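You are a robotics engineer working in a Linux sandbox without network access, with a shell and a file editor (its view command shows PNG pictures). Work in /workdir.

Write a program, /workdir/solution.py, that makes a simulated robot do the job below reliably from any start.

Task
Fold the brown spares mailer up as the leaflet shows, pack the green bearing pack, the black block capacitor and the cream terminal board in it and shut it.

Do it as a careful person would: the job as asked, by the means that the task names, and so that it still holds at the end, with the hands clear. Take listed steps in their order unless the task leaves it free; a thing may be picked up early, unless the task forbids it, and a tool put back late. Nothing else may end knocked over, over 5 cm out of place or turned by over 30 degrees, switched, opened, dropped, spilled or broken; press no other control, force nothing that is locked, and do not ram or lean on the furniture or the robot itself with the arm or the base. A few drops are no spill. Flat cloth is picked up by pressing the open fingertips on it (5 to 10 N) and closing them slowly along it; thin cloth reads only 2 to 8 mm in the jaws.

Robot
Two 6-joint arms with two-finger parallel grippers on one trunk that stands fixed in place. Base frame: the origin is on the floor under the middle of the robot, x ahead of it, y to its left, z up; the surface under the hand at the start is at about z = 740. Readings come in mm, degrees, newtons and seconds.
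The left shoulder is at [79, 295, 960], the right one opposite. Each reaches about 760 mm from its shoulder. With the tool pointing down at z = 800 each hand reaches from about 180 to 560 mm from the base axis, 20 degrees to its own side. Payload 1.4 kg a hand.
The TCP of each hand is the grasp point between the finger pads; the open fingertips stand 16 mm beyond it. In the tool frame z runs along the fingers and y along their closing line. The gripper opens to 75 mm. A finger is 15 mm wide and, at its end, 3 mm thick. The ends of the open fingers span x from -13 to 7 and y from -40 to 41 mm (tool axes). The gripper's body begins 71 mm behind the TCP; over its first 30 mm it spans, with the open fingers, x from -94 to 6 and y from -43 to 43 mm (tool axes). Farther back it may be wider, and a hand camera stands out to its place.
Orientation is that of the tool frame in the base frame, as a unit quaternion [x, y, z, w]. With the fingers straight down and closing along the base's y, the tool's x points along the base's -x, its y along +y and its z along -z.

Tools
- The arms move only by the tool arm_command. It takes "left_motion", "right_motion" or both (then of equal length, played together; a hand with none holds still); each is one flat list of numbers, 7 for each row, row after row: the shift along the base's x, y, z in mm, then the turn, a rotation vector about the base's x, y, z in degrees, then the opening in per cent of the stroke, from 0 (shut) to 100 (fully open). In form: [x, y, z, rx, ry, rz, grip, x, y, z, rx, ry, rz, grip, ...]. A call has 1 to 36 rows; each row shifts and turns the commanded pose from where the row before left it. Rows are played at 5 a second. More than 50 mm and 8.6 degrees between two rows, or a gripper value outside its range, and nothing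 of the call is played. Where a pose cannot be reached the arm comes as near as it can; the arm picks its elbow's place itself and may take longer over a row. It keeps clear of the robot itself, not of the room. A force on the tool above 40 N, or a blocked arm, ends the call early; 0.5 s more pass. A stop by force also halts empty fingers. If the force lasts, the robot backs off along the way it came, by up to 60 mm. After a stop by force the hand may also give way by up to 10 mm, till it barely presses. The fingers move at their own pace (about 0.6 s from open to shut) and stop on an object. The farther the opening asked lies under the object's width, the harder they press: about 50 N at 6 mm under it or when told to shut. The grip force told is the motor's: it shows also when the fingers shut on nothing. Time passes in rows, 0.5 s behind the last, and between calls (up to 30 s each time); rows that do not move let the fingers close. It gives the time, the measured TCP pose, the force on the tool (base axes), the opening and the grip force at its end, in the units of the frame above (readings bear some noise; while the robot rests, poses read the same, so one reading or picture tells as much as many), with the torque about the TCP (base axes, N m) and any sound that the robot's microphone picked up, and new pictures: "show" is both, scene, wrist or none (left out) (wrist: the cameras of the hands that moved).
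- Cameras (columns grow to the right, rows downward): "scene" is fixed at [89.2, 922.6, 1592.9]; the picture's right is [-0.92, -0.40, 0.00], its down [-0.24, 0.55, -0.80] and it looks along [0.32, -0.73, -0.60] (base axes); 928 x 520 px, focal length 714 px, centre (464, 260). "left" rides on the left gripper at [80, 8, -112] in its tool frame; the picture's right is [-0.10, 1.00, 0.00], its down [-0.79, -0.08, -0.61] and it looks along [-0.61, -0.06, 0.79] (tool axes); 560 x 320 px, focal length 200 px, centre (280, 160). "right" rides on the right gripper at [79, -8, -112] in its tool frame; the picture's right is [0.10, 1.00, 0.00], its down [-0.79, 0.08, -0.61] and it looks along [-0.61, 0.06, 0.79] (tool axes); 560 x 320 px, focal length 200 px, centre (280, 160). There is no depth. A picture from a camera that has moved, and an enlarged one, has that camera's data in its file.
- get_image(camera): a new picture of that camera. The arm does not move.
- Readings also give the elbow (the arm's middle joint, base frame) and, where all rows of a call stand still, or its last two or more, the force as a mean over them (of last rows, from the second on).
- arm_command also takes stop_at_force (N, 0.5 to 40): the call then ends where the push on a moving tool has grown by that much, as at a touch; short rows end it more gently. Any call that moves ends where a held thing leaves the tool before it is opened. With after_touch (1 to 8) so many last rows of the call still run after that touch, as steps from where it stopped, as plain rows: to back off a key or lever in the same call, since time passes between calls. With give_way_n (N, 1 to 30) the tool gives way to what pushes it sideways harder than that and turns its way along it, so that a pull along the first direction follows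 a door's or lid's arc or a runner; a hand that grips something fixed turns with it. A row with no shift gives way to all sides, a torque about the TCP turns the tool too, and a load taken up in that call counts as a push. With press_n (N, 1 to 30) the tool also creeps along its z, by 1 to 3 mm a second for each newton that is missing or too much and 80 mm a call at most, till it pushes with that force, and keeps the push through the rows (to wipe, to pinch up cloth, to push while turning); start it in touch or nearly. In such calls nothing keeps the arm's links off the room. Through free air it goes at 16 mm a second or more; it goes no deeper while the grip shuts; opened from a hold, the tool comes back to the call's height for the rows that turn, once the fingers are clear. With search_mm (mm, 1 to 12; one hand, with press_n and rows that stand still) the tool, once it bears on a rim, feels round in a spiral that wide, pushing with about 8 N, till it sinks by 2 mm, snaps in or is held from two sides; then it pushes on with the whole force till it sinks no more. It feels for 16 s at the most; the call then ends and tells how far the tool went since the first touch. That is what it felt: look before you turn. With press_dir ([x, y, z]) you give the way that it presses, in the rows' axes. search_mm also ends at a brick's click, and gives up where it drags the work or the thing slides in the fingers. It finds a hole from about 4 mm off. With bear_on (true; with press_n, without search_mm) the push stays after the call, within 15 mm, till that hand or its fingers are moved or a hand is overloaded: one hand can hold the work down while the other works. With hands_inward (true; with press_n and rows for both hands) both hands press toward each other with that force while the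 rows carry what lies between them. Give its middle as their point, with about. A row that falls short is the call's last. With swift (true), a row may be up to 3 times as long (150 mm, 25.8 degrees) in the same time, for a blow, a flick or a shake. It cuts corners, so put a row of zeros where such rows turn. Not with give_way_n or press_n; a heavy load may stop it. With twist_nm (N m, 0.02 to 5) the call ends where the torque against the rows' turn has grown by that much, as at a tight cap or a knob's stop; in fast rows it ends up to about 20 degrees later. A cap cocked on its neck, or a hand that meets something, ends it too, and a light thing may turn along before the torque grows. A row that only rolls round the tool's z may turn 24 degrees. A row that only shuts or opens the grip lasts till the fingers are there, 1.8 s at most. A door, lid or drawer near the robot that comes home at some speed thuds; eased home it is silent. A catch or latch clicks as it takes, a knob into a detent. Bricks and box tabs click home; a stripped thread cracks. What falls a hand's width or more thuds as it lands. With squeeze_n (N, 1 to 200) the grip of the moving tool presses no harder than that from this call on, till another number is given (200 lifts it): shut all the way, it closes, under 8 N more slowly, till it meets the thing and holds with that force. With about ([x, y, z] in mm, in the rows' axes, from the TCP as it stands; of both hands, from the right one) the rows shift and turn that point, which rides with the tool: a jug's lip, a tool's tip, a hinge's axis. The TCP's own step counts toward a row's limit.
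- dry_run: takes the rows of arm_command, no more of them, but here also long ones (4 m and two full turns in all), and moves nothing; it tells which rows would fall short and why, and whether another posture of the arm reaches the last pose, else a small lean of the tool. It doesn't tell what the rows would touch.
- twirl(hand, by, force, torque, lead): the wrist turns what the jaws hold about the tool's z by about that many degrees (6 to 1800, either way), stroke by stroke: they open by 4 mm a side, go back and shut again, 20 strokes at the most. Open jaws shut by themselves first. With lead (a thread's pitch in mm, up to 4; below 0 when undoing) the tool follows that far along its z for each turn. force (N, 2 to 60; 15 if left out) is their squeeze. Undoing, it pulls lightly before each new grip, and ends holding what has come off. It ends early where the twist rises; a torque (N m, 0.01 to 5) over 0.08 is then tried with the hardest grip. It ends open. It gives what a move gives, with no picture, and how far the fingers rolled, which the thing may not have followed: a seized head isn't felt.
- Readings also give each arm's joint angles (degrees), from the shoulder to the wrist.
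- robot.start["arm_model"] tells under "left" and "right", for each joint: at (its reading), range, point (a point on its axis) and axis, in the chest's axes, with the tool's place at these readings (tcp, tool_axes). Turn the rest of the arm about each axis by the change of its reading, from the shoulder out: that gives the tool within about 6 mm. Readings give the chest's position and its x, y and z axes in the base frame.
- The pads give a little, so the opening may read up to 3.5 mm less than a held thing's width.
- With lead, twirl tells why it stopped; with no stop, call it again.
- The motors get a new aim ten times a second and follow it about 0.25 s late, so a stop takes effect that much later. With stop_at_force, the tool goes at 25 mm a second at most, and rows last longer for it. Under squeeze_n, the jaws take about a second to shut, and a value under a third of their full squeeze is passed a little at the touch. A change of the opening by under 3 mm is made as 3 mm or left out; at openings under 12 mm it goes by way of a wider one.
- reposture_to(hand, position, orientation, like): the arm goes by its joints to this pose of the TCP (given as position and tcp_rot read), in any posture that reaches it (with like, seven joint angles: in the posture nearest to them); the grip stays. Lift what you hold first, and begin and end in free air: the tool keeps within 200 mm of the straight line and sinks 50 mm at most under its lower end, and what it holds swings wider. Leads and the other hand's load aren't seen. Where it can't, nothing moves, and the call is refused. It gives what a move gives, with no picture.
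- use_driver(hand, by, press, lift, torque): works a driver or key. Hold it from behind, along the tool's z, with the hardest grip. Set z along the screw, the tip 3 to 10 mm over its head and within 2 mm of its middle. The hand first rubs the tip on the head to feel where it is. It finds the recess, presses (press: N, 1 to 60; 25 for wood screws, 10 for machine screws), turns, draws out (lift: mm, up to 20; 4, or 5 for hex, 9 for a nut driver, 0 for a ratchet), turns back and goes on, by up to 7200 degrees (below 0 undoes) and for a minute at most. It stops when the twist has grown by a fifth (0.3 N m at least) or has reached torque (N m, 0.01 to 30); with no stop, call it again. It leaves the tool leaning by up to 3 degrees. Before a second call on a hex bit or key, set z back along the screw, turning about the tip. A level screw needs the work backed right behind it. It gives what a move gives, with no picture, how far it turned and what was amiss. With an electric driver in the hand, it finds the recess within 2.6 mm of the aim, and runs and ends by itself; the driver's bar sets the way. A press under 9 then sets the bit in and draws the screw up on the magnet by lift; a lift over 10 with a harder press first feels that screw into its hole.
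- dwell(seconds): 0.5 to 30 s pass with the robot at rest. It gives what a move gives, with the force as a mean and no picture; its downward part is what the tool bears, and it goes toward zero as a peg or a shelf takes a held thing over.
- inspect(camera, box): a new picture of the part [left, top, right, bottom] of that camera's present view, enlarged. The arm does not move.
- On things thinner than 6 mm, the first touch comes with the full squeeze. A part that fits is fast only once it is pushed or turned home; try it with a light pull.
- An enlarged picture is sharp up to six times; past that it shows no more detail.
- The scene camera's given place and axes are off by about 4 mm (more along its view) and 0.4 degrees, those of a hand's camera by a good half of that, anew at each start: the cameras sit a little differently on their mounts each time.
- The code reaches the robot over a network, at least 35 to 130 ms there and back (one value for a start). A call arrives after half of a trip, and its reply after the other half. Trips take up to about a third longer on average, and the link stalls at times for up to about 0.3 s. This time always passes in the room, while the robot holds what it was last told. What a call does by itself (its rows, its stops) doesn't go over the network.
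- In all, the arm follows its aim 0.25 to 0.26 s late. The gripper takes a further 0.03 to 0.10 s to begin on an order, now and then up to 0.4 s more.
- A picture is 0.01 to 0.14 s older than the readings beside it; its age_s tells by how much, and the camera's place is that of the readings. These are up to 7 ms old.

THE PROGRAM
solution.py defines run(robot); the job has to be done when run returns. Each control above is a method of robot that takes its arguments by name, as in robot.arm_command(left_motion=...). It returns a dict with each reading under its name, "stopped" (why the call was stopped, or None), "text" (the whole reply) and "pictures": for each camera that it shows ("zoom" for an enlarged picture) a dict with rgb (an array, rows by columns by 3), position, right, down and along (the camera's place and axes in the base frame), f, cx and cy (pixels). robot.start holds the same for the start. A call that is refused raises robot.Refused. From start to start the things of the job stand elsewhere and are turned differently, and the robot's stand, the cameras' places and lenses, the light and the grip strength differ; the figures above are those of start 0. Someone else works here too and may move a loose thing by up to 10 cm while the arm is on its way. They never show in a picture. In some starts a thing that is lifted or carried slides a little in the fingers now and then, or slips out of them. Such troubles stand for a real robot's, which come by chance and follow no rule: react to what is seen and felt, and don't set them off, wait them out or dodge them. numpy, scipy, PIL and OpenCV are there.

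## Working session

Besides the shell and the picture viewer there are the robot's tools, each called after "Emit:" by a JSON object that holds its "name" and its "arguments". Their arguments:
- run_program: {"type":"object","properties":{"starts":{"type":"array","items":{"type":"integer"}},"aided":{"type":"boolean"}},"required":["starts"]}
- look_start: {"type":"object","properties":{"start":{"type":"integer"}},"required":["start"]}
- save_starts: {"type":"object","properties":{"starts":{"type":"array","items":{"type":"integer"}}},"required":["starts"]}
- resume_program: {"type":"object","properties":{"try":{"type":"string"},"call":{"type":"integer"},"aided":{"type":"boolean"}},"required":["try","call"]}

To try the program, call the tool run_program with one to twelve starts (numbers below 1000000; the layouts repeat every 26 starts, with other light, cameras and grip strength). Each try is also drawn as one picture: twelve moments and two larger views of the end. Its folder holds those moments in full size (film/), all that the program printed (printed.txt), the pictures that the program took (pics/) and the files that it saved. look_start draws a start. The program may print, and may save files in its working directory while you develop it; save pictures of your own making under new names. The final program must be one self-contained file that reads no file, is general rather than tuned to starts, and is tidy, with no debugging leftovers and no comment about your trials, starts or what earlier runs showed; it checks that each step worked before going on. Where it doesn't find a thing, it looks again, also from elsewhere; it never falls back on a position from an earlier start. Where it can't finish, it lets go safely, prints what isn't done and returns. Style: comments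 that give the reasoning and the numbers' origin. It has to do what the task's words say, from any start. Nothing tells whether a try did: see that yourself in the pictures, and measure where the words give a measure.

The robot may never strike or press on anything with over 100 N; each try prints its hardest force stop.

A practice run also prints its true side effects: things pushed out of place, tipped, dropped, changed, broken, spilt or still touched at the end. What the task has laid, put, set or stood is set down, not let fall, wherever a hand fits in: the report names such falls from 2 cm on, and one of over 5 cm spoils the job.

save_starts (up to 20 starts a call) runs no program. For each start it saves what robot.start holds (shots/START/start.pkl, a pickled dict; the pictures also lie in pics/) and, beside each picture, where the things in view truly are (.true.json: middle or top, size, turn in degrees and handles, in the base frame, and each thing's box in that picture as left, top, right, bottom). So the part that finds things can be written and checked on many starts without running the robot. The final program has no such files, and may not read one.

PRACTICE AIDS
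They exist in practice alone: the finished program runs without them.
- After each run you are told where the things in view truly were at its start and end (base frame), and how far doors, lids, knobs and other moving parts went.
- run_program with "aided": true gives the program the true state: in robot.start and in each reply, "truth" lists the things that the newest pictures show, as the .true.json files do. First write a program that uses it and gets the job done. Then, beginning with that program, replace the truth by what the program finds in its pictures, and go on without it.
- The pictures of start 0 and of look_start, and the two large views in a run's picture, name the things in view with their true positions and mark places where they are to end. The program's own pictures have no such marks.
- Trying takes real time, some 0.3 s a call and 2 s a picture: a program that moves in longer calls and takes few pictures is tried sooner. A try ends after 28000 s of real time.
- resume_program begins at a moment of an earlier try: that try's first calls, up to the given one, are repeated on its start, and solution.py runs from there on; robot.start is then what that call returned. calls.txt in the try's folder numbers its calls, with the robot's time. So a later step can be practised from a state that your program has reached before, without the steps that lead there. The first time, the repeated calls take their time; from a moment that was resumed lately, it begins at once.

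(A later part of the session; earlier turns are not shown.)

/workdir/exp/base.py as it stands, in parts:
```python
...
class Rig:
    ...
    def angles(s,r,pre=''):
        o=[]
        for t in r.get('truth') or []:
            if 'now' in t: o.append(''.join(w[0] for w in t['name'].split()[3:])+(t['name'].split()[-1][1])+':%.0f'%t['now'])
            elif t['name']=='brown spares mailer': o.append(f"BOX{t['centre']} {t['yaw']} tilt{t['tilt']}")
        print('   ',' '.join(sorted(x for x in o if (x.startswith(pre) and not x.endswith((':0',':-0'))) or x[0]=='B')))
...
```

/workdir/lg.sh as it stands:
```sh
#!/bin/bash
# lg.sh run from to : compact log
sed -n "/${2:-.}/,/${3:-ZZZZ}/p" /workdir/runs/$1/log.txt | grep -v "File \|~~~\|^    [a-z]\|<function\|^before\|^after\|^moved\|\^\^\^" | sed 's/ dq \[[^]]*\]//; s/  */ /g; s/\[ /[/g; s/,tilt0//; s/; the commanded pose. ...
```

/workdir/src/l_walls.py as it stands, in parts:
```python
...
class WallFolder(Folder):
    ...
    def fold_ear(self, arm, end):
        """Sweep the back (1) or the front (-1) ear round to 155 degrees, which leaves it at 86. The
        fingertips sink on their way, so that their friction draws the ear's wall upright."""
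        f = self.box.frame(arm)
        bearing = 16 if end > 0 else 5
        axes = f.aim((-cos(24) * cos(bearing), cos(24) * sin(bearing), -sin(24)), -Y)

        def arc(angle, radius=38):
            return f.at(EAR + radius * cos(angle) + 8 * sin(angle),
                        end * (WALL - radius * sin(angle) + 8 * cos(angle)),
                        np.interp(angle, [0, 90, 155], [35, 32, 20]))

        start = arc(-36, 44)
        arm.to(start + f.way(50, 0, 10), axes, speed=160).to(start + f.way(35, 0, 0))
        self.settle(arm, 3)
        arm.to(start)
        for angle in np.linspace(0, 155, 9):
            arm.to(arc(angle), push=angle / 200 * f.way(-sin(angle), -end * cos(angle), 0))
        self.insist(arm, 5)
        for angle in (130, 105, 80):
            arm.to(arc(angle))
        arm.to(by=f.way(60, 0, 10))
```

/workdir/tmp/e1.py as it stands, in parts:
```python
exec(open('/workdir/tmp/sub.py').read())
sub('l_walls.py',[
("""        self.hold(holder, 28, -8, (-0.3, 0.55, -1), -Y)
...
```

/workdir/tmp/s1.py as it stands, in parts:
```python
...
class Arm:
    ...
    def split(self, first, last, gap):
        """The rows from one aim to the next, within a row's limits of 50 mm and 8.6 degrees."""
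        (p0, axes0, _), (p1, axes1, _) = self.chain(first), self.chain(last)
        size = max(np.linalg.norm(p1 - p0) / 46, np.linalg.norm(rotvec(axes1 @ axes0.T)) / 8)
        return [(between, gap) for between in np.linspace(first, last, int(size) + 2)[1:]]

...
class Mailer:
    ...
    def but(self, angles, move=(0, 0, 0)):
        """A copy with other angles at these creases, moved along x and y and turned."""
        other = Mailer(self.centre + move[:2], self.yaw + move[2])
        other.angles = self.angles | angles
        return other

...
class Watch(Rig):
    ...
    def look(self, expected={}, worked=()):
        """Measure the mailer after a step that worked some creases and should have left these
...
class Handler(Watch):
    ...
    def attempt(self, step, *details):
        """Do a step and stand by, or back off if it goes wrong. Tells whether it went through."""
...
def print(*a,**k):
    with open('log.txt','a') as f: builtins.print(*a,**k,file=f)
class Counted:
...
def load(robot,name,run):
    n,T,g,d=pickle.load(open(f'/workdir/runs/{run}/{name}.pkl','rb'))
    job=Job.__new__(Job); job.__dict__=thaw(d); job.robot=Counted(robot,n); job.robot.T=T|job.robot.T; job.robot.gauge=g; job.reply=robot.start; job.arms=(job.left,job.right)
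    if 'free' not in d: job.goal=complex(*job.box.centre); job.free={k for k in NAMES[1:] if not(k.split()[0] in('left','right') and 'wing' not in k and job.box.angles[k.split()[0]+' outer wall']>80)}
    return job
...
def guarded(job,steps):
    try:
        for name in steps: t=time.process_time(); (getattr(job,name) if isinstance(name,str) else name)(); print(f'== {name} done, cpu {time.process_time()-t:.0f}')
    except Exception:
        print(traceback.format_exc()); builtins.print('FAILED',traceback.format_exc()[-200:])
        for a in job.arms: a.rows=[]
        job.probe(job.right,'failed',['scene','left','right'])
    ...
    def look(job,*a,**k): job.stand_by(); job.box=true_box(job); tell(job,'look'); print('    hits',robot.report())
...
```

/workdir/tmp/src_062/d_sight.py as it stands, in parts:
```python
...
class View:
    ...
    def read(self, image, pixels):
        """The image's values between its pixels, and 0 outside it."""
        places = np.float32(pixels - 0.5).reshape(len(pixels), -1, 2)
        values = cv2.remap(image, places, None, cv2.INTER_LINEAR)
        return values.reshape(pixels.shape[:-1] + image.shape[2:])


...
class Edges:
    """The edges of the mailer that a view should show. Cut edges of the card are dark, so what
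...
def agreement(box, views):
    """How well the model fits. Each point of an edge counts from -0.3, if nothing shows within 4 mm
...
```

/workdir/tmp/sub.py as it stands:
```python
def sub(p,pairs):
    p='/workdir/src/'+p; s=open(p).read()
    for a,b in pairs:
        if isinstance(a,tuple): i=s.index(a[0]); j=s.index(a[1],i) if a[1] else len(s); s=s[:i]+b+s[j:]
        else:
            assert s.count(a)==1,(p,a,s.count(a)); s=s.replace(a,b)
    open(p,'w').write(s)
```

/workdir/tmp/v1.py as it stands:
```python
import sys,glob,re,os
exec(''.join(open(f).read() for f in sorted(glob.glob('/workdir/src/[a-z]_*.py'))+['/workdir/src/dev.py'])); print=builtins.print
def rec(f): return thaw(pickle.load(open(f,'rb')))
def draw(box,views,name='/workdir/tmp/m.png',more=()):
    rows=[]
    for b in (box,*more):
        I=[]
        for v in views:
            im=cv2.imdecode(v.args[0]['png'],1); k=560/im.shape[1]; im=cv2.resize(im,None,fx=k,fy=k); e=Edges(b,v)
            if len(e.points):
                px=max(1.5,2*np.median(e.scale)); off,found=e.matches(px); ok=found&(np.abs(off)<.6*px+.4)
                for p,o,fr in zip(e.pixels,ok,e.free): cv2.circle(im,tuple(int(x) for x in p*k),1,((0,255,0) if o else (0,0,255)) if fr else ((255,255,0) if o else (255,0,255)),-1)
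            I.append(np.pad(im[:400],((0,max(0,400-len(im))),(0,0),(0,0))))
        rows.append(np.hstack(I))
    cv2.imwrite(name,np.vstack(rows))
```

```bash
cd /workdir; ./lg.sh 065_start3; ls runs/065_start3/*.jpg | tr '\n' ' '; cat tmp/mont.py
```

```text
[0] c166 t378 box(418,-16,-77) BW76 FW83 RBE12 RLW17
 green [485.7 326.1 749. ] yaw -175.0 in box [-317.9 143.2 9. ] -98 tilt 0
 black [571.7 323.1 750. ] yaw -177.0 in box [-295.7 226.3 10. ] -100 tilt 0
 cream [346.7 -371.9 751. ] yaw -84.0 in box [330.9 -149.3 11. ] -7 tilt 0  r tip [122.4 64.4 16.3] miss [0.6 0.1 3.7] F [0.5 -1.2 -0. ] gap 0.0
[19] c170 t379 box(418,-16,-77) BW79 RBE22  r tip [122.8 53.5 17. ] miss [0.7 -2.1 3. ] F [0.8 -2. 0.1] gap 0.0
[39] c174 t380 box(418,-16,-77) RBE40  r tip [121.7 38.3 16.4] miss [-1. 0.8 3.6] F [-0.2 -1.3 -0. ] gap 0.0
[58] c178 t381 box(418,-16,-77) RBE58  r tip [114.2 25.1 15.8] miss [-2.3 3.4 4.2] F [-1.6 0.5 -0.3] gap 0.0
[78] c182 t382 box(418,-16,-77) RBE76  r tip [99.7 17.3 15.8] miss [1.4 3.8 4.2] F [0.1 -0.1 0.3] gap 0.0
[97] c186 t383 box(418,-16,-77) BW69 RBE81  r tip [87.3 13.6 15.5] miss [1.1 4.2 4.5] F [-0.5 0.9 0.2] gap 0.0
[116] c190 t384 box(418,-16,-77) BW66 RBE93  r tip [75. 13.5 15.3] miss [0.4 5.4 4.7] F [-1. 1.5 0.2] gap 0.0
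[136] c194 t385 box(418,-16,-77) BW59 RBE105  r tip [64. 16.8 15.7] miss [-0.6 7.2 4.2] F [-1.5 1.7 0. ] gap 0.0
[155] c198 t386 box(418,-16,-77) BW41 RBE123  r tip [53.4 27.9 19.8] miss [0.6 5.3 0.2] F [-0.5 1.4 0.3] gap 0.0
runs/065_start3/z166.jpg runs/065_start3/z170.jpg runs/065_start3/z174.jpg runs/065_start3/z178.jpg runs/065_start3/z182.jpg runs/065_start3/z186.jpg runs/065_start3/z190.jpg runs/065_start3/z194.jpg runs/065_start3/z198.jpg import sys,cv2,numpy as np
run=sys.argv[1]; I=[cv2.imread(f'runs/{run}/z{int(n):03d}.jpg') for n in sys.argv[3:]]
cols=int(sys.argv[2])
T=[]
for i in I:
    for k in range(0,i.shape[1],560): T.append(i[:,k:k+560])
while len(T)%cols: T.append(np.zeros_like(T[0]))
cv2.imwrite('tmp/m.png',np.vstack([np.hstack(T[i:i+cols]) for i in range(0,len(T),cols)]))
```

```bash
cd /workdir; python3 tmp/mont.py 065_start3 3 182 190 198
```

```text
(no output)
```

View /workdir/tmp/m.png

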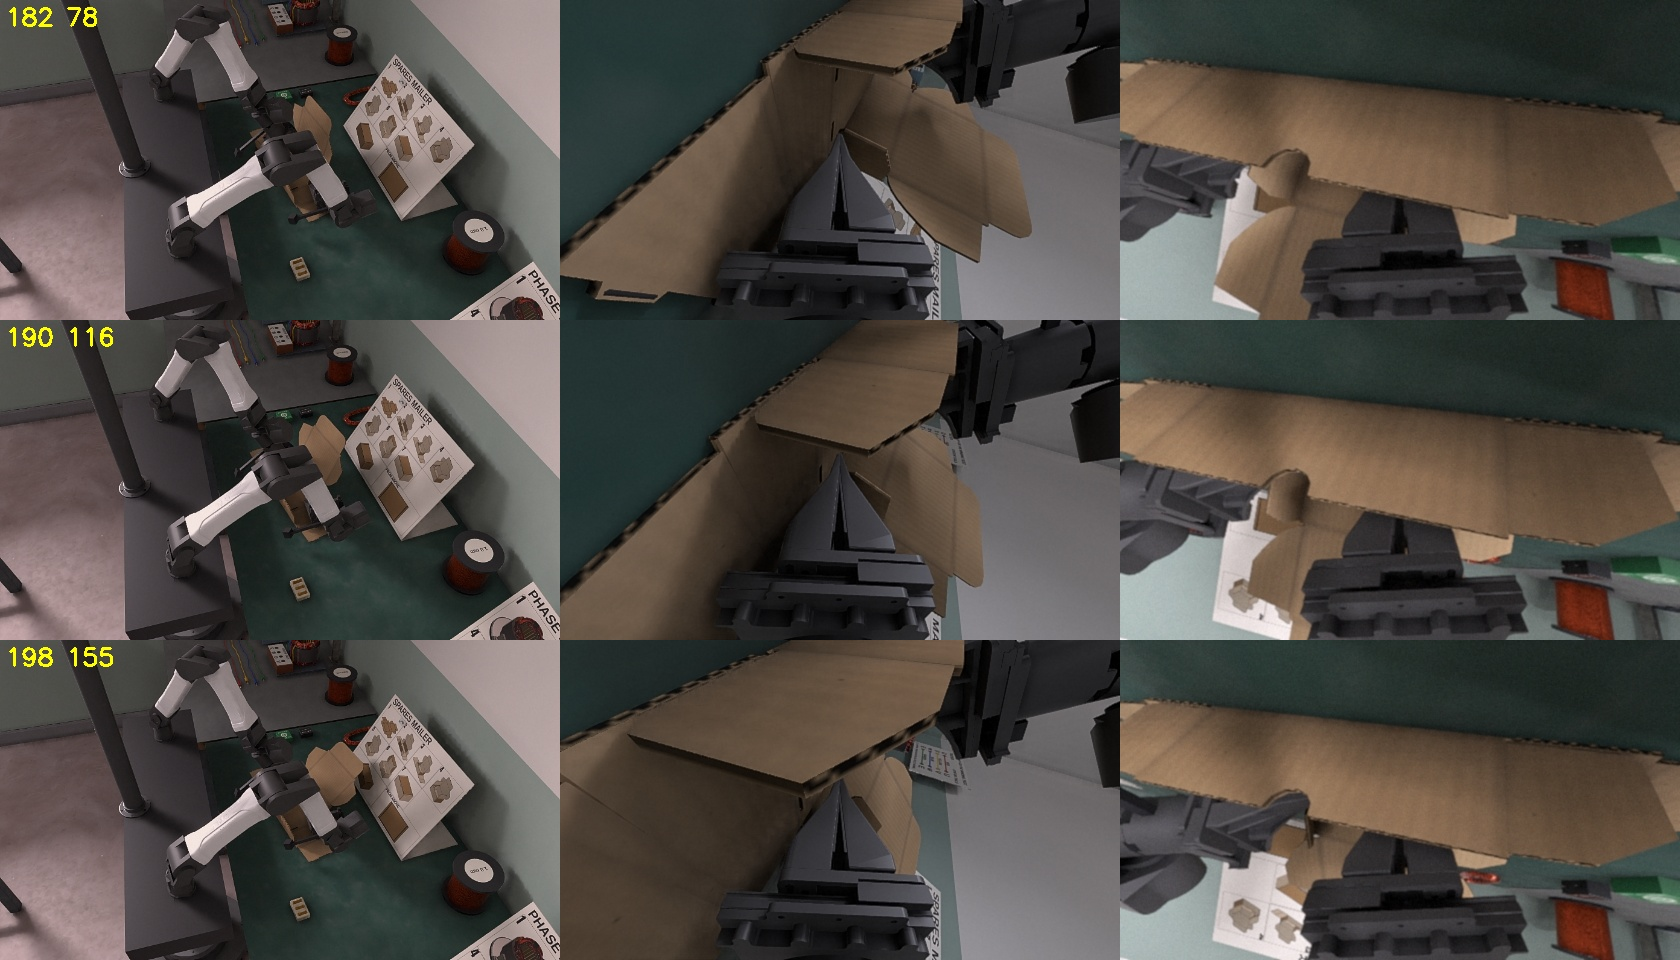

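```bash
cd /workdir; sed -i 's/cos(24)/cos(21)/g; s/sin(24)/sin(21)/g; s/\[35, 32, 20\]/[34, 33, 22]/' src/l_walls.py; python3 - <<'EOF'
exec(open('/workdir/tmp/sub.py').read())
sub('l_walls.py',[
('''which leaves it at 86. The
        fingertips sink on their way, so that their friction draws the ear's wall upright."""''',
'''which leaves it at 86. The
        fingertips keep well over its lower edge, which rises where its wall leans, and sink at the
        end, so that their friction draws the wall upright."""''')])
EOF
cat > t/r.py <<'EOF'
def run(robot):
    job=load(robot,'retry161','062_start3')
    guarded(job,[lambda:job.attempt(job.fold_ears,job.right,0),lambda:job.look({'right back ear':86,'right front ear':86},['right back ear','right front ear']),'sides'])
EOF
sed -n 1,200p src/d_sight.py | grep -n "def " ; python3 - <<'EOF'
import re,glob
for f in sorted(glob.glob('/workdir/runs/062_start*/log.txt')):
    L=open(f).read().split('\n'); out=[]
    for i,l in enumerate(L):
        if l.startswith('[rolled]') and 'IW' in l and i>2 and L[i-1].startswith('gap'):
            nxt=next(x for x in L[i:] if x.startswith('[look'))
            sh=next(x for x in L[i:] if 'share' in x)
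            g=re.search(r'gap ([\d.]+)',L[i-1])[1]; g2=re.search(r'gap ([\d.]+)',L[i+1])
            out.append(f"{re.search(r'[LR]IW-?\d+',l)[0]}{(re.search(r'WT-?\d+',l) or [''])[0]}>{(re.search(r'\).*[LR]IW(-?\d+)',nxt) or ['','?'])[1]}({re.search(r'IW(-?\d+)',sh)[1]}) g{g}/{g2[1] if g2 else ''} {L[i-2].split()[2]}")
    print(f.split('/')[-2][9:],' | '.join(out))
EOF
```

```text
14:    def __init__(self, picture, position, axes, slack, cast=None, hidden=()):
39:    def like(self, hue, spread):
44:    def local(self, points):
47:    def project(self, points):
51:    def rays(self, pixels):
55:    def read(self, image, pixels):
62:def table_grid(step, xs=(100, 800), ys=(-560, 600), z=TABLE):
72:def lineage(name):
76:def die_cut_samples():
94:def depths(axes, origins, view, pixels):
108:    def __init__(self, box, view):
132:    def evidence(self, reach):
149:    def matches(self, reach):
159:def fit(box, views, place, creases, reaches=(12, 8, 6, 4, 3, 2, 2)):
1 RIW8>?(9) g72.8/49.1 -6.0 | LIW2>?(6) g73.3/50.2 -3.4 | LIW8>?(10) g73.3/53.8 -3.0
11 RIW7>?(10) g70.0/52.5 -4.1 | LIW6>?(6) g70.2/49.2 -3.3 | LIW42WT6>17(14) g73.2/55.0 -4.0
12 RIW7>?(10) g73.2/54.1 -7.1 | LIW7>?(10) g72.8/51.6 -2.5
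15 RIW31WT12>11(12) g72.0/58.5 -5.1 | LIW11>?(12) g72.9/56.6 -2.8
18 RIW2>?(3) g73.8/50.8 -3.3 | RIW6WT2>?(8) g73.5/54.2 -1.5 | LIW9>?(12) g73.5/50.0 -1.6
2 RIW5>?(8) g73.7/52.6 -7.2 | LIW10>?(10) g73.7/59.3 -3.1
22 RIW6>?(8) g70.0/51.8 -1.8 | LIW9>?(9) g73.6/57.6 -6.4
3 RIW4WT2>?(5) g73.8/51.2 -2.1 | RIW6WT-0>?(7) g73.8/55.8 -4.5 | RIW47WT4>20(17) g73.8/55.9 -4.6
4 RIW30WT14>10(11) g73.5/60.5 -1.7 | LIW3>?(6) g73.8/54.6 -5.3
6 RIW30WT13>9(10) g73.3/59.5 -2.4 | LIW38WT3>11(10) g69.8/51.8 -4.8
7 RIW7>?(11) g73.8/55.0 -2.5 | LIW33WT10>11(12) g73.6/61.4 -9.1
8 RIW9>?(10) g73.9/50.5 -4.5 | LIW6>?(8) g69.7/49.2 -4.9
```

```bash
cd /workdir; for s in 11 12; do ./lg.sh 062_start$s 'CHECKPOINT flaps' ; done; ./lg.sh 062_start4 'CHECKPOINT flaps' | head -36
```

```text
CHECKPOINT flaps call 386
== flaps done, cpu 6
[-19 49] c392 t818 box(433,-23,-89) lid-20  r tip [3.7 99.1 209.3] miss [-0.3 -3.6 -5. ] F [-0.2 -0.1 -0.8] gap 42.0
lead [-2.5 -0. -3.4]
[6 90] c396 t821 box(433,-23,-89) BW90 lid8 tuck93  r tip [5.4 25.7 171. ] miss [-2. 2.2 0.5] F [0. 0.3 -3.9] gap 42.0
lead [1. 0. -0.5]
[38 113] c402 t827 box(433,-23,-89) lid33 tuck120  r tip [5. -3.5 120.3] miss [-1.9 -10.7 -1.2] F [-0.5 1.9 -4.5] gap 42.0
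lead [-9.2 -0.2 -0.7]
[67] c412 t835 box(433,-23,-89) lid68 tuck113  r tip [5.8 -32.3 76.1] miss [-2.3 3.2 2.9] F [0.6 0.6 -1.8] gap 42.2
lead [2.1 0. 2.2] 5.318385883690832
[shut] c414 t838 box(433,-23,-89) lid91 tuck88  r tip [7.4 -46.3 58.3] miss [-4. -4.7 4.4] F [-0.1 -1.3 -6.2] gap 71.5
[look lid] c419 t852 box(433,-23,-89)   share 0.92 (434,-23,-89) lid127 FW89 BW89 | d(1.5,-0.5,-0.1) BW-3 lid+35 tuck-38 LWT+3 LLW+5
== shut done, cpu 5

CHECKPOINT flaps call 414
== flaps done, cpu 6
[-21 50] c419 t891 box(432,2,-87) lid-22  r tip [5.3 101. 202.4] miss [-2. -2.4 1.2] F [-0.2 -0.3 0.1] gap 41.9
lead [-1.7 -0.1 0.9]
[5 90] c423 t895 box(432,2,-87) lid8 tuck93  r tip [5.9 27.2 170.7] miss [-2.5 3.7 6.6] F [0.1 0.4 -3.4] gap 41.9
lead [2.5 0.1 5.4]
[38 113] c429 t900 box(432,2,-87) lid32 tuck121  r tip [5.2 -3.4 119.2] miss [-2.1 -10.5 -0.4] F [-0.2 1.4 -3. ] gap 42.1
lead [-8.9 -0.5 -0.2]
 !! 435 stopped in row 1 (right hand): the held thing left the tool
[67] c439 t909 box(432,2,-87) lid66 tuck114  r tip [5.9 -31.5 77.4] miss [-2.5 0.7 1.7] F [-0.9 2.6 -4.5] gap 42.4
lead [-0.3 -0. 1.1] 3.9014028612927802
[shut] c441 t912 box(432,2,-87) lid91 tuck88  r tip [6.4 -45.5 57.7] miss [-3.1 -6.7 4.5] F [0.1 -1.4 -6.3] gap 72.5
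[look lid] c448 t927 box(432,2,-87)   share 0.93 (433,2,-87) lid120 FW88 BW89 | d(0.6,0.3,-0.1) lid+29
== shut done, cpu 4

CHECKPOINT flaps call 463
== flaps done, cpu 6
[-23 59] c469 t922 box(420,-9,-88)   r tip [3.5 102. 204.5] miss [-0.2 -2.4 -4.8] F [0.3 -0.7 0.4] gap 41.9
lead [-1.7 -0.1 -3.4]
[4 90] c473 t925 box(420,-9,-88) BW91 lid4 tuck98  r tip [4.8 28.9 172. ] miss [-1.3 4.6 1.8] F [0.7 -0.9 -1.2] gap 41.9
lead [3. 0.1 0.6]
[38 113] c479 t930 box(420,-9,-88) lid29 tuck126  r tip [5. -1.8 119.5] miss [-1.6 -15.5 -1.8] F [0.4 0.4 -1.7] gap 41.9
lead [-13.7 -0.5 -1.5]
[67] c489 t938 box(420,-9,-88) lid70 tuck111  r tip [5.9 -35.9 75.8] miss [-2.6 9.9 6.7] F [-1. 4.6 -5.5] gap 41.9
lead [7.5 0.3 5. ] 8.55632222106168
TROUBLE Stopped('the lid does not come down')
[look lid] c495 t945 box(420,-9,-88) lid40 tuck73  share 0.76 (421,-9,-88) lid39 FW93 BW92 | d(1.3,0.1,-0.3) FW+3 tuck-8 LWT+4 LIW-3
RETRY ['lid']
CHECKPOINT retry495 call 495
[39 65] c500 t953 box(420,-9,-88)   r tip [3.3 -25.5 148.4] miss [0.5 -1.7 -1.1] F [-0.2 0.1 -0.7] gap 41.9
lead [-1.4 -0. -0.8]
[42 90] c504 t956 box(420,-9,-88) lid47 tuck90  r tip [2. -24.7 126.6] miss [1.3 -2.5 -2.2] F [0.2 1.6 -1.3] gap 42.2
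lead [-2.7 -0.1 -1.9]
[47 113] c510 t960 box(434,-10,-85) lid54 tuck102
 green [427.7 30.3 752. ] yaw 94.0 in box [-40.4 -2.5 12. ] 179 tilt 0
 black [433.7 -15.7 753. ] yaw -176.0 in box [6. -0.5 13. ] -91 tilt 0
 cream [435.7 -55.7 754. ] yaw 4.0 in box [46. -2. 14.] 89 tilt 0  r tip [6.1 -11.2 111.5] miss [-2.7 -14.2 -4.8] F [-0.2 1.5 -1.3] gap 42.2
lead [-12.7 -0.4 -3.8]
[67] c518 t966 box(437,-10,-85) LWT78 lid69 tuck92
 green [430.7 30.3 752. ] yaw 93.0 in box [-40.4 -2.5 12. ] 178 tilt 0
 black [436.7 -15.7 753. ] yaw -177.0 in box [6. -0.5 13. ] -92 tilt 0  r tip [8.1 -27.7 80.8] miss [-4.7 7.6 6.7] F [0.2 1.5 -1.4] gap 42.2
lead [7.8 0.2 7. ] 1.383680560156151
[shut] c520 t969 box(437,-10,-85) FW91 lid85 tuck56  r tip [6.7 -41.6 66.1] miss [-3.4 -6.5 -1. ] F [-1.1 -0.7 -9.4] gap 72.2
[look lid] c525 t983 box(437,-9,-85) lid53 tuck58  share 0.93 (439,-9,-85) lid52 FW91 BW92 | d(2.6,0.0,-0.5) RLW+40 LWT+4 LIW-3
RETRY ['lid']
CHECKPOINT retry525 call 525
[52 59] c530 t992 box(437,-9,-85) RWT82 tuck62  r tip [3.9 -43.9 124.3] miss [-0.4 -0. 1. ] F [0.5 -1.1 1.6] gap 41.9
lead [-0.1 -0. 0.7]
[55 90] c534 t994 box(437,-9,-85) lid60 tuck97  r tip [3.7 -33.4 101.4] miss [-0.3 -6.5 -2.2] F [0.5 1.1 0.8] gap 42.2
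lead [-6.2 -0.5 -2.1]
```

```bash
cd /workdir; sed -n 1,275p src/d_sight.py; cat tmp/v7.py
```

```text
# --------------------------------------------------------------------------------------- seeing

EDGE_BIAS = 0.35    # pixels by which bright card seems to stand out over the dark table


class View:
    """A picture, and the place and axes (right, down, along) of the camera that took it.

    `slack` is how far off these may be, in mm and degrees, and `cast` the table's hue in this
    camera. The `hidden` solids, each given by its corners, are blacked out.
    """

    def __init__(self, picture, position, axes, slack, cast=None, hidden=()):
        self.position, self.axes, self.slack = np.array(position, float), axes, slack
        self.f, self.middle = picture["f"], np.array([picture["cx"], picture["cy"]])
        rgb = cv2.GaussianBlur(picture["rgb"].astype(np.float32), (0, 0), 0.7) + 4
        self.size = np.array(rgb.shape[1::-1])
        self.shown = np.ones(rgb.shape[:2], np.float32)
        for solid in hidden:
            if self.local(solid)[:, 2].min() > 10:
                cv2.fillConvexPoly(self.shown, cv2.convexHull(np.int32(self.project(solid))), 0)
        self.light = rgb.mean(2) * self.shown
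        self.tint = rgb @ np.float32([1.25, -0.5, -0.5])
        hue = -np.diff(np.log(cv2.GaussianBlur(rgb, (0, 0), 1)), axis=2)
        if cast is None:
            # The greenest of what lies before the robot is the table. Its sheen pales that hue by
            # up to 0.15, so the card, which is matt, then puts the cast right.
            pixels = self.project(table_grid(10, (350, 620), (-370, 370)))
            hues = self.read(hue, pixels)[self.read(self.shown, pixels) > 0.9]
            cast = np.median(hues[hues[:, 0] < np.percentile(hues[:, 0], 10) + 0.12], axis=0)
            card = hues[np.linalg.norm(hues - cast - BROWN[0], axis=1) < 0.18]
            cast = np.float32(np.median(card, axis=0) - BROWN[0]) if len(card) > 30 else cast
        self.cast, self.hue = cast, hue - cast
        self.card, self.table = self.like(*BROWN), self.like(*BARE)
        self.coarse = cv2.resize(self.card - np.maximum(self.table, 0.3 * (self.shown - self.card)), None,
                                 fx=0.25, fy=0.25, interpolation=cv2.INTER_AREA)

    def like(self, hue, spread):
        """From 1 for pixels of that hue to 0 for those farther from it than the spread."""
        distance = np.linalg.norm((self.hue - np.float32(hue)) / np.float32(spread), axis=2)
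        return np.clip(3 - 3 * distance, 0, 1) * self.shown

    def local(self, points):
        return (points - self.position) @ self.axes

    def project(self, points):
        local = self.local(points)
        return self.middle + self.f * local[..., :2] / np.maximum(local[..., 2:], 1)

    def rays(self, pixels):
        flat = (pixels - self.middle) / self.f
        return flat @ self.axes[:, :2].T + self.axes[:, 2]

    def read(self, image, pixels):
        """The image's values between its pixels, and 0 outside it."""
        places = np.float32(pixels - 0.5).reshape(len(pixels), -1, 2)
        values = cv2.remap(image, places, None, cv2.INTER_LINEAR)
        return values.reshape(pixels.shape[:-1] + image.shape[2:])


def table_grid(step, xs=(100, 800), ys=(-560, 600), z=TABLE):
    """Points on a level plane: rows go with x and columns with y."""
    x, y = np.meshgrid(np.arange(*xs, step), np.arange(*ys, step), indexing="ij")
    return np.dstack([x, y, np.full(x.shape, z)])


NAMES = list(PANELS)
PIVOTS, CREASES = (np.array([panel[i] for panel in PANELS.values()]) for i in (1, 2))


def lineage(name):
    return [name] + lineage(PANELS[name][0]) if name else []


def die_cut_samples():
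    """A map of the flat die-cut, a pixel to the mm, that holds each panel's number plus one, and
    points every 6 mm round each panel with their outline's direction and their panel's number."""
    sheet, points = np.zeros((600, 600), np.uint8), []
    for number, (*_, outline) in enumerate(PANELS.values()):
        cv2.fillPoly(sheet, [np.int32(np.round(16 * (outline[:, :2] + 299.5)))], number + 1, shift=4)
        for a, b in zip(outline, np.roll(outline, -1, 0)):
            count = int(np.linalg.norm(b - a) / 6)
            points += [(*(a + (b - a) * (i + 0.5) / count), *unit(b - a), number) for i in range(count)]
    points = np.array(points)
    tabs = (np.abs(points[:, 0]) == INNER_END) & (np.abs(np.abs(points[:, 1]) - 30) < 13)
    return sheet, points[~tabs, :3], points[~tabs, 3:6], points[~tabs, 6].astype(int)


SHEET, RIM_POINTS, RIM_WAYS, RIM_PANELS = die_cut_samples()
MOVED_BY = np.array([[crease in lineage(name) for crease in NAMES] for name in NAMES])


def depths(axes, origins, view, pixels):
    """For each panel and pixel, the depth at which the pixel's ray meets it, or infinity."""
    eye = np.einsum("pij,pi->pj", axes, view.position - origins)[:, None]
    rays = view.rays(pixels) @ axes
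    depth = -eye[..., 2] / np.where(rays[..., 2] == 0, 1e-9, rays[..., 2])
    cell = np.clip(eye[..., :2] + depth[..., None] * rays[..., :2] + 300, 0, 599).astype(int)
    met = SHEET[cell[..., 1], cell[..., 0]] == np.arange(1, len(NAMES) + 1)[:, None]
    return np.where(met & (depth > 0), depth, np.inf)


class Edges:
    """The edges of the mailer that a view should show. Cut edges of the card are dark, so what
    shows is the outline of the face that is turned to the camera."""

    def __init__(self, box, view):
        axes, origins = box.placed()
        facing = np.sign(((view.position - origins) * axes[:, :, 2]).sum(1))
        normals = axes[:, :, 2] * facing[:, None]
        own = RIM_PANELS
        points = np.einsum("pij,pj->pi", axes[own], RIM_POINTS) + origins[own] + normals[own] * CARD / 2
        pixels, depth = view.project(points), view.local(points)[:, 2]
        way = view.project(points + np.einsum("pij,pj->pi", axes[own], RIM_WAYS)) - pixels
        length = np.linalg.norm(way, axis=1) + 1e-9
        outward = way[:, ::-1] * [-1, 1] * (facing[own] / length)[:, None]
        scale = view.f / np.maximum(depth, 1)
        before = depths(axes, origins, view, pixels - outward * scale[:, None])
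        beyond = depths(axes, origins, view, pixels + outward * 4 * scale[:, None])
        before[own, np.arange(len(own))] = np.inf
        free = np.isinf(beyond.min(0))
        behind = beyond.argmin(0)
        flush = (~free & ((normals[behind] * normals[own]).sum(1) > cos(25))
                 & (((points - origins[behind]) * normals[behind]).sum(1) < 4))
        shown = ((before.min(0) > depth) & ~flush & (depth > 40) & (length > 0.3 * scale)
                 & (view.read(view.shown, pixels + 4 * outward) > 0.9))
        self.view, self.panels, self.points = view, own[shown], points[shown]
        self.pixels, self.outward, self.free = pixels[shown], outward[shown], free[shown]
        self.scale = scale[shown]

    def evidence(self, reach):
        """Offsets across each edge, in pixels, and how much the picture there looks like it, from
        0 to 1. Against the table the tint drops by a quarter of the brightness or more; against
        other card only the shade changes."""
        step = max(0.5, reach / 12)
        lag = int(np.ceil(1.2 / step))
        offsets = np.arange(-int(reach / step) - 2 * lag, int(reach / step) + 2 * lag + 1) * step
        pixels = self.pixels[:, None] + self.outward[:, None] * offsets[:, None]
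        tint, light, card = (self.view.read(image, pixels)
                             for image in (self.view.tint, self.view.light, self.view.card))
        inner, outer = slice(lag, -3 * lag), slice(3 * lag, -lag)
        level = np.maximum(light[:, inner], light[:, outer]) + 8
        strength = (tint[:, inner] - tint[:, outer]) / level * (light[:, outer] > 1)
        shade = np.abs(light[:, inner] - light[:, outer]) / level * card[:, 4 * lag:]
        strength = np.where(self.free[:, None], strength, np.maximum(strength, 1.2 * shade))
        return offsets[2 * lag:-2 * lag], np.clip(strength, 0, 1) * card[:, :-4 * lag] ** 0.3

    def matches(self, reach):
        """The offset at which each edge shows, and whether it does."""
        offsets, strength = self.evidence(reach)
        best = np.argmax(strength * np.exp(-0.5 * (offsets / reach) ** 2), axis=1)
        best, each = np.clip(best, 1, len(offsets) - 2), np.arange(len(strength))
        a, b, c = (strength[each, best + i] for i in (-1, 0, 1))
        peak = np.clip(0.5 * (a - c) / np.minimum(a - 2 * b + c, -1e-6), -1, 1)
        return offsets[best] + peak * (offsets[1] - offsets[0]), b > 0.08


def fit(box, views, place, creases, reaches=(12, 8, 6, 4, 3, 2, 2)):
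    """Move the model and the cameras till the model's edges lie on those in the pictures.

    `place` (mm, degrees) and `creases` (degrees, by name) say how far each may be expected to
    move. Edges are sought within the `reaches`, in mm. The result is the share
    of each view's edges that were found, and the covariance of all that was fitted.
    """
    slack = np.r_[place[0], place[0], place[1], [creases.get(name, 1e-3) for name in NAMES],
                  np.ravel([[*np.repeat(view.slack, 3), 0.4] for view in views])]
    moved, first = np.zeros(len(slack)), 3 + len(NAMES)
    for reach in reaches:
        axes, origins = box.placed()
        pivots = np.einsum("pij,pj->pi", axes, PIVOTS) + origins
        lines = np.einsum("pij,pj->pi", axes, CREASES)
        rows, misses, widths, shares = [], [], [], []
        for number, view in enumerate(views):
            edges = Edges(box, view)
            if not len(edges.points):
                shares.append(0)
                continue
            pixels = max(1.5, reach * np.median(edges.scale))
            offset, found = edges.matches(pixels)
            local = view.local(edges.points)
            slope = np.c_[edges.outward, -(edges.outward * local[:, :2]).sum(1) / local[:, 2]]
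            world = slope @ view.axes.T
            row = np.zeros((len(local), len(slack)))
            row[:, :2] = world[:, :2]
            row[:, 2] = np.radians(np.cross(edges.points - origins[0], world)[:, 2])
            row[:, 3:first] = MOVED_BY[edges.panels] * np.radians(
                (np.cross(lines, edges.points[:, None] - pivots) * world[:, None]).sum(2))
            row[:, first + 7 * number:][:, :7] = np.c_[-slope, np.radians(np.cross(slope, local)),
                                                       edges.free / edges.scale]
            rows.append(row[found])
            offset -= edges.free * (EDGE_BIAS + moved[first + 7 * number + 6])
            misses.append((offset / edges.scale)[found])
            widths.append((0.4 * pixels / edges.scale)[found])
            shares.append((found & (np.abs(offset) < 0.6 * pixels))[edges.free].sum())
        if not rows:
            return shares, np.diag(slack ** 2)
        rows, misses, widths = np.vstack(rows), np.concatenate(misses), np.concatenate(widths)
        step = np.zeros(len(slack))
        for _ in range(4):
            # Neighbouring points err alike, so each counts as if twice as uncertain.
            weights = 1 / (2 * widths) ** 2 / (1 + ((misses - rows @ step) / widths) ** 2) ** 2
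            normal = (rows.T * weights) @ rows + np.diag(slack ** -2.0)
            step = np.linalg.solve(normal, (rows.T * weights) @ misses - moved / slack ** 2)
        moved += step
        box.centre, box.yaw = box.centre + step[:2], box.yaw + step[2]
        box.angles = {name: box.angles[name] + change for name, change in zip(NAMES, step[3:])}
        for view, change in zip(views, step[first:].reshape(-1, 7)):
            view.position = view.position + view.axes @ change[:3]
            view.axes = view.axes @ spin(change[3:6])
    return shares, np.linalg.inv(normal)


def cover(box, views):
    """How much card, less table, the views show within the model's silhouette, in square mm."""
    outlines = [outline @ axes.T + origin for axes, origin, (*_, outline) in zip(*box.placed(), PANELS.values())]
    ends, total = np.cumsum([len(outline) for outline in outlines])[:-1], 0
    for view in views:
        mask = np.zeros(view.coarse.shape, np.uint8)
        for outline in np.split(np.int32(4 * view.project(np.vstack(outlines)) - 8), ends):
            cv2.fillPoly(mask, [outline], 1, shift=4)
        total += (view.coarse * mask).sum() * (4 * np.linalg.norm(view.position - [*box.centre, TABLE]) / view.f) ** 2
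    return total


def agreement(box, views):
    """How well the model fits. Each point of an edge counts from -0.3, if nothing shows within 4 mm
    of it, to 0.7; card that the silhouette covers counts the same for 6 x 5 mm."""
    total = cover(box, views) / 45
    for view in views:
        edges = Edges(box, view)
        if len(edges.points):
            reach = max(2, 4 * np.median(edges.scale))
            offsets, strength = edges.evidence(reach)
            total += (np.minimum(strength / 0.3, 1) * np.exp(-(offsets / reach) ** 2)).max(1).sum()
            total -= 0.3 * len(strength)
    return total


def doubtful(box, views):
    """The creases beyond which the views show under 70 % of the edges that they should."""
    shown, found = np.zeros((2, len(NAMES)))
    for view in views:
        edges = Edges(box, view)
        if len(edges.points):
            _, there = edges.matches(max(1.5, 2.5 * np.median(edges.scale)))
            np.add.at(shown, edges.panels, 1)
            np.add.at(found, edges.panels, there)
    return [name for name, part, whole in zip(NAMES, found @ MOVED_BY, shown @ MOVED_BY) if part < 0.7 * whole]


def locate(box, views, worked, free):
    """The mailer near a guess. The model is slid onto the card; the creases that were just `worked`
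    are tried at all angles, and so are those of the `free` ones that don't fit; then every edge is
    fitted. Gives the agreement, the share of the outline that was found, and the mailer."""
    for step in (32, 16, 8, 4):
        moves = np.vstack([[0, 0, 0], np.eye(3), -np.eye(3)]) * [step, step, step / 2]
        for _ in range(6):
            box, last = max((box.but({}, move) for move in moves), key=lambda box: cover(box, views)), box
            if box.yaw == last.yaw and (box.centre == last.centre).all():
                break
    views = [copy.copy(view) for view in views]
    slack = {name: 6 if name in worked else 3 if name in free else 0.3 for name in NAMES[1:]}

    def swung(names):
        """The mailer with the one of these creases turned that fits best, if that gains 5 points."""
        trials = [box] + [box.but({name: angle}) for name in names for angle in range(-36, 135, 6)]
        return trials[np.argmax([agreement(trial, views) + 5 * (trial is box) for trial in trials])]

    fit(box, views, (8, 3), slack, (12, 8, 5))
    for name in worked:
        box = swung([name])
    for _ in range(4):
        fit(box, views, (4, 2), slack, (8, 5, 3))
        box, last = swung([name for name in doubtful(box, views) if name in free]), box
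exec(open('/workdir/tmp/v1.py').read())
for s in sys.argv[2:]:
    box=None; free=set(NAMES[1:]); out=[]; t0=time.process_time(); last=None
    for f in sorted(glob.glob(f'/workdir/runs/{sys.argv[1]}_start{s}/look*.pkl')):
        D=rec(f); t=D['true']; V=D['views']; ex=dict(D['expected']); n=int(f[-7:-4])
        if box is None: box=D['box']
        if 'front wall' in ex and ex['front wall']>50: ex|={'left front ear':-18,'right front ear':-18}
        side=[k[:-10] for k in ex if 'outer' in k]
        if side: ex|={'front wall':88,'back wall':89,side[0]+'front ear':90,side[0]+'back ear':90}|({'lid':-27} if side[0]=='right ' else {})
        worked=[k for k in D['expected'] if 'top' not in k and not(side and 'inner' in k)]
        score,share,b=locate(box.but(ex),V,worked,free)
        if share<0.8 or any(abs(b.angles[k]-ex[k])>15 for k in worked): score,share,b=max((score,share,b),locate(box,V,worked,free),key=lambda m:m[0])
        if side and b.angles[side[0]+'outer wall']>80:
            free-={side[0]+k for k in('outer wall','wall top','inner wall','front ear','back ear')}; b=b.but({k:v for k,v in ex.items() if k not in free})
        box=b
        bad=[f'{short(k)}{t.angles[k]:.0f}:{b.angles[k]:.0f}' for k in NAMES if abs(b.angles[k]-t.angles[k])>(4 if k in worked else 9)]
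        if bad or share<.8: out.append(f"{n}[{' '.join(map(short,worked))}] {share:.2f} "+' '.join(bad))
    print(s,f'cpu {time.process_time()-t0:.0f}:',' | '.join(out),flush=True)
```

```bash
cd /workdir; sed -n 275,290p src/d_sight.py; cat > tmp/v9.py <<'EOF'
exec(open('/workdir/tmp/v1.py').read())
I=[]
for run in sys.argv[1:]:
    f=sorted(glob.glob(f'/workdir/runs/{run}/look*.pkl')) if '/' not in run else ['/workdir/runs/'+run]
    D=rec(f[-1]); t=D['true']; V=D['views']; b=D['found']
    print(run,'true %.0f %.0f'%(t.angles['lid'],t.angles['tuck']),'found %.0f'%b.angles['lid'],' '.join(f"{a}:{agreement(b.but({'lid':a,'tuck':88 if a>70 else 60}),V):.0f}" for a in(40,50,60,70,76,80,84,88,91,94,100,110,120)))
    row=[]
    for v in V:
        im=cv2.imdecode(v.args[0]['png'],1); e=Edges(b.but({'lid':91,'tuck':88}),v)
        for p in e.pixels: cv2.circle(im,tuple(np.int32(p)),2,(0,0,255),-1)
        row.append(cv2.resize(im,(560,400)))
    I.append(np.hstack(row))
cv2.imwrite('/workdir/tmp/m.png',np.vstack(I[:2]))
EOF
OMP_NUM_THREADS=1 python3 tmp/v9.py 062_start11 062_start12 056_start5 056_start0 056_start22 062_start4/look525.pkl
```

```text
        box, last = swung([name for name in doubtful(box, views) if name in free]), box
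        if box is last:
            break
    found, _ = fit(box, views, (4, 2), slack, (6, 4, 3, 2, 2))
    return agreement(box, views), sum(found) / max(sum(Edges(box, view).free.sum() for view in views), 99), box


def flat_candidates(views, count=3):
    """The likeliest places of the flat blank: card where it would lie, table all round it."""
    step = 6
    grid = table_grid(step, (-50, 950), (-620, 620), TABLE + CARD)
    evidence = sum(view.read(view.card - view.table, view.project(grid)) for view in views)
    inside = cv2.resize(np.float32(SHEET > 0), None, fx=1 / step, fy=1 / step, interpolation=cv2.INTER_AREA)
    template = 2 * inside - cv2.dilate(inside, np.ones((7, 7)))
    middle, found = (len(inside) - 1) / 2, []
    for yaw in range(0, 360, 4):
062_start11 true 91 88 found 127 40:1642 50:1621 60:1638 70:1686 76:1849 80:1917 84:1955 88:1995 91:2037 94:2069 100:2048 110:2063 120:2073
062_start12 true 91 88 found 120 40:1637 50:1632 60:1647 70:1681 76:1802 80:1884 84:1949 88:1970 91:2009 94:2009 100:2015 110:2022 120:2028
056_start5 true 91 88 found 92 40:1433 50:1452 60:1417 70:1371 76:1590 80:1659 84:1719 88:1772 91:1717 94:1722 100:1701 110:1725 120:1732
056_start0 true 91 88 found 91 40:1843 50:1811 60:1768 70:1728 76:2047 80:2136 84:2206 88:2262 91:2272 94:2252 100:2183 110:2219 120:2213
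056_start22 true 78 99 found 91 40:1777 50:1751 60:1690 70:1744 76:2040 80:2020 84:2029 88:2077 91:2027 94:2000 100:2001 110:2029 120:2005
062_start4/look525.pkl true 53 58 found 52 40:1814 50:2023 60:1810 70:1671 76:1745 80:1765 84:1792 88:1796 91:1766 94:1737 100:1746 110:1776 120:1773
```

View /workdir/tmp/m.png

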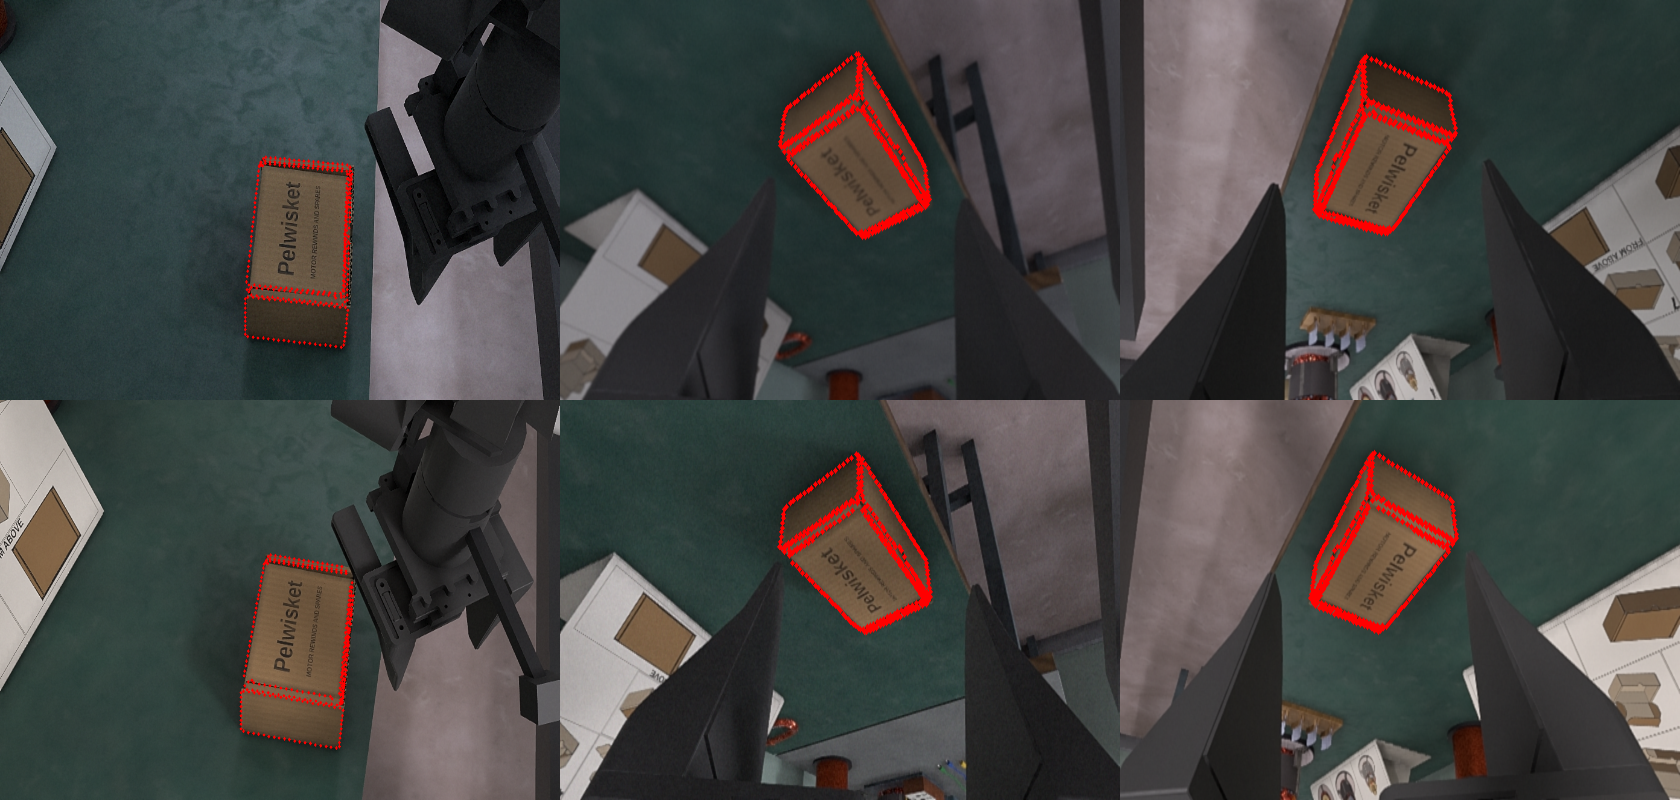

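```bash
cd /workdir; for s in 4 18 8; do echo "--- $s"; ./lg.sh 062_start$s | grep -B7 -A7 "Dropped" | cut -c1-170 | head -32; done
```

```text
--- 4
 spot green bearing pack 1.82 [360. 432.] 15
 err [2.3 -2.3] 2.0
 spot green bearing pack 1.81 [360. 435.] 15
 err [2.3 0.7] 2.0
 grip miss [0.6 0.1 -0.8] lean 20
 opening 49.3 50.0
 !! 378 stopped in row 5 (left hand): the held thing left the tool
TROUBLE Dropped('a part slipped from the fingers')
 spot green bearing pack 1.81 [360. 432.] 15
 err [3.3 -2.3] 1.0
[look ] c390 t770 box(415,-8,-89) 
 green [356.7 434.3 749. ] yaw -166.0 in box [-442.9 -50.3 9. ] -77 tilt 0  share 0.90 (417,-8,-90) FW89 BW88 lid-27 | d(2.3,-0.2,-0.6) RLW+4 LWT+3
 spot green bearing pack 1.83 [360. 436.] 15
 err [3.3 1.7] 1.0
 grip miss [1. 0.3 0.8] lean 20
--- 18
 err [0.5 1.9] -1.0
edge 345.0 goal (402-5j)
 gains [202, 818, 0] best 58
 spot black block capacitor 1.40 [695. 95.] 192
 err [-1.4 4.7] -1.0
 grip miss [-0.8 1. -1.2] lean 50
 opening 40.2 42.0
TROUBLE Dropped('a part slipped from the fingers')
 spot black block capacitor 1.63 [696. 112.] 3
 err [-0.5 1.9] -2.0
 gains [202, 764, 0] best 57
 spot black block capacitor 1.35 [693. 110.] 3
 err [-3.5 -0.1] -2.0
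 grip miss [-1.9 0.8 -2.7] lean 50
 opening 40.2 42.0
--- 8
 green [520.8 406.5 749. ] yaw -59.0 in box [-384.3 -60.4 9. ] 50 tilt 0
 black [447.8 17.5 753. ] yaw -19.0 in box [7.3 -2.8 13. ] 90 tilt 0  share 0.88 (455,25,-109) FW89 BW91 lid-9 | d(2.1,1.2,-0.4) 
 spot green bearing pack 1.85 [521. 408.] 30
 err [0.2 1.5] -1.0
 grip miss [-1.6 -0.5 -0.1] lean 20
 opening 49.4 50.0
 !! 445 stopped in row 16 (left hand): the held thing left the tool
TROUBLE Dropped('a part slipped from the fingers')
 spot green bearing pack 1.61 [505. 342.] 72
 err [-0.8 -0.5] 1.0
[look ] c458 t876 box(453,24,-109) 
 green [505.8 342.5 749. ] yaw -109.0 in box [-318.9 -53.7 9. ] 0 tilt 0  share 0.91 (454,25,-109) FW89 BW91 lid-10 | d(1.1,1.0,-0.3) lid-3
 spot green bearing pack 1.87 [507. 342.] 72
 err [1.2 -0.5] 1.0
 grip miss [-1.2 -0.3 -1.1] lean 20
 opening 49.2 50.0
 !! 464 stopped in row 5 (left hand): the held thing left the tool
TROUBLE Dropped('a part slipped from the fingers')
 spot green bearing pack 1.60 [496. 342.] 72
 err [0.2 -0.5] 0.0
[look ] c478 t902 box(453,24,-109) 
 green [495.8 342.5 749. ] yaw -108.0 in box [-315.6 -63.2 9. ] 1 tilt 0  share 0.91 (454,25,-109) FW89 BW91 lid-9 | d(1.5,1.3,-0.4) 
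Traceback (most recent call last):
<run_path>.Stuck: the green bearing pack could not be packed
```

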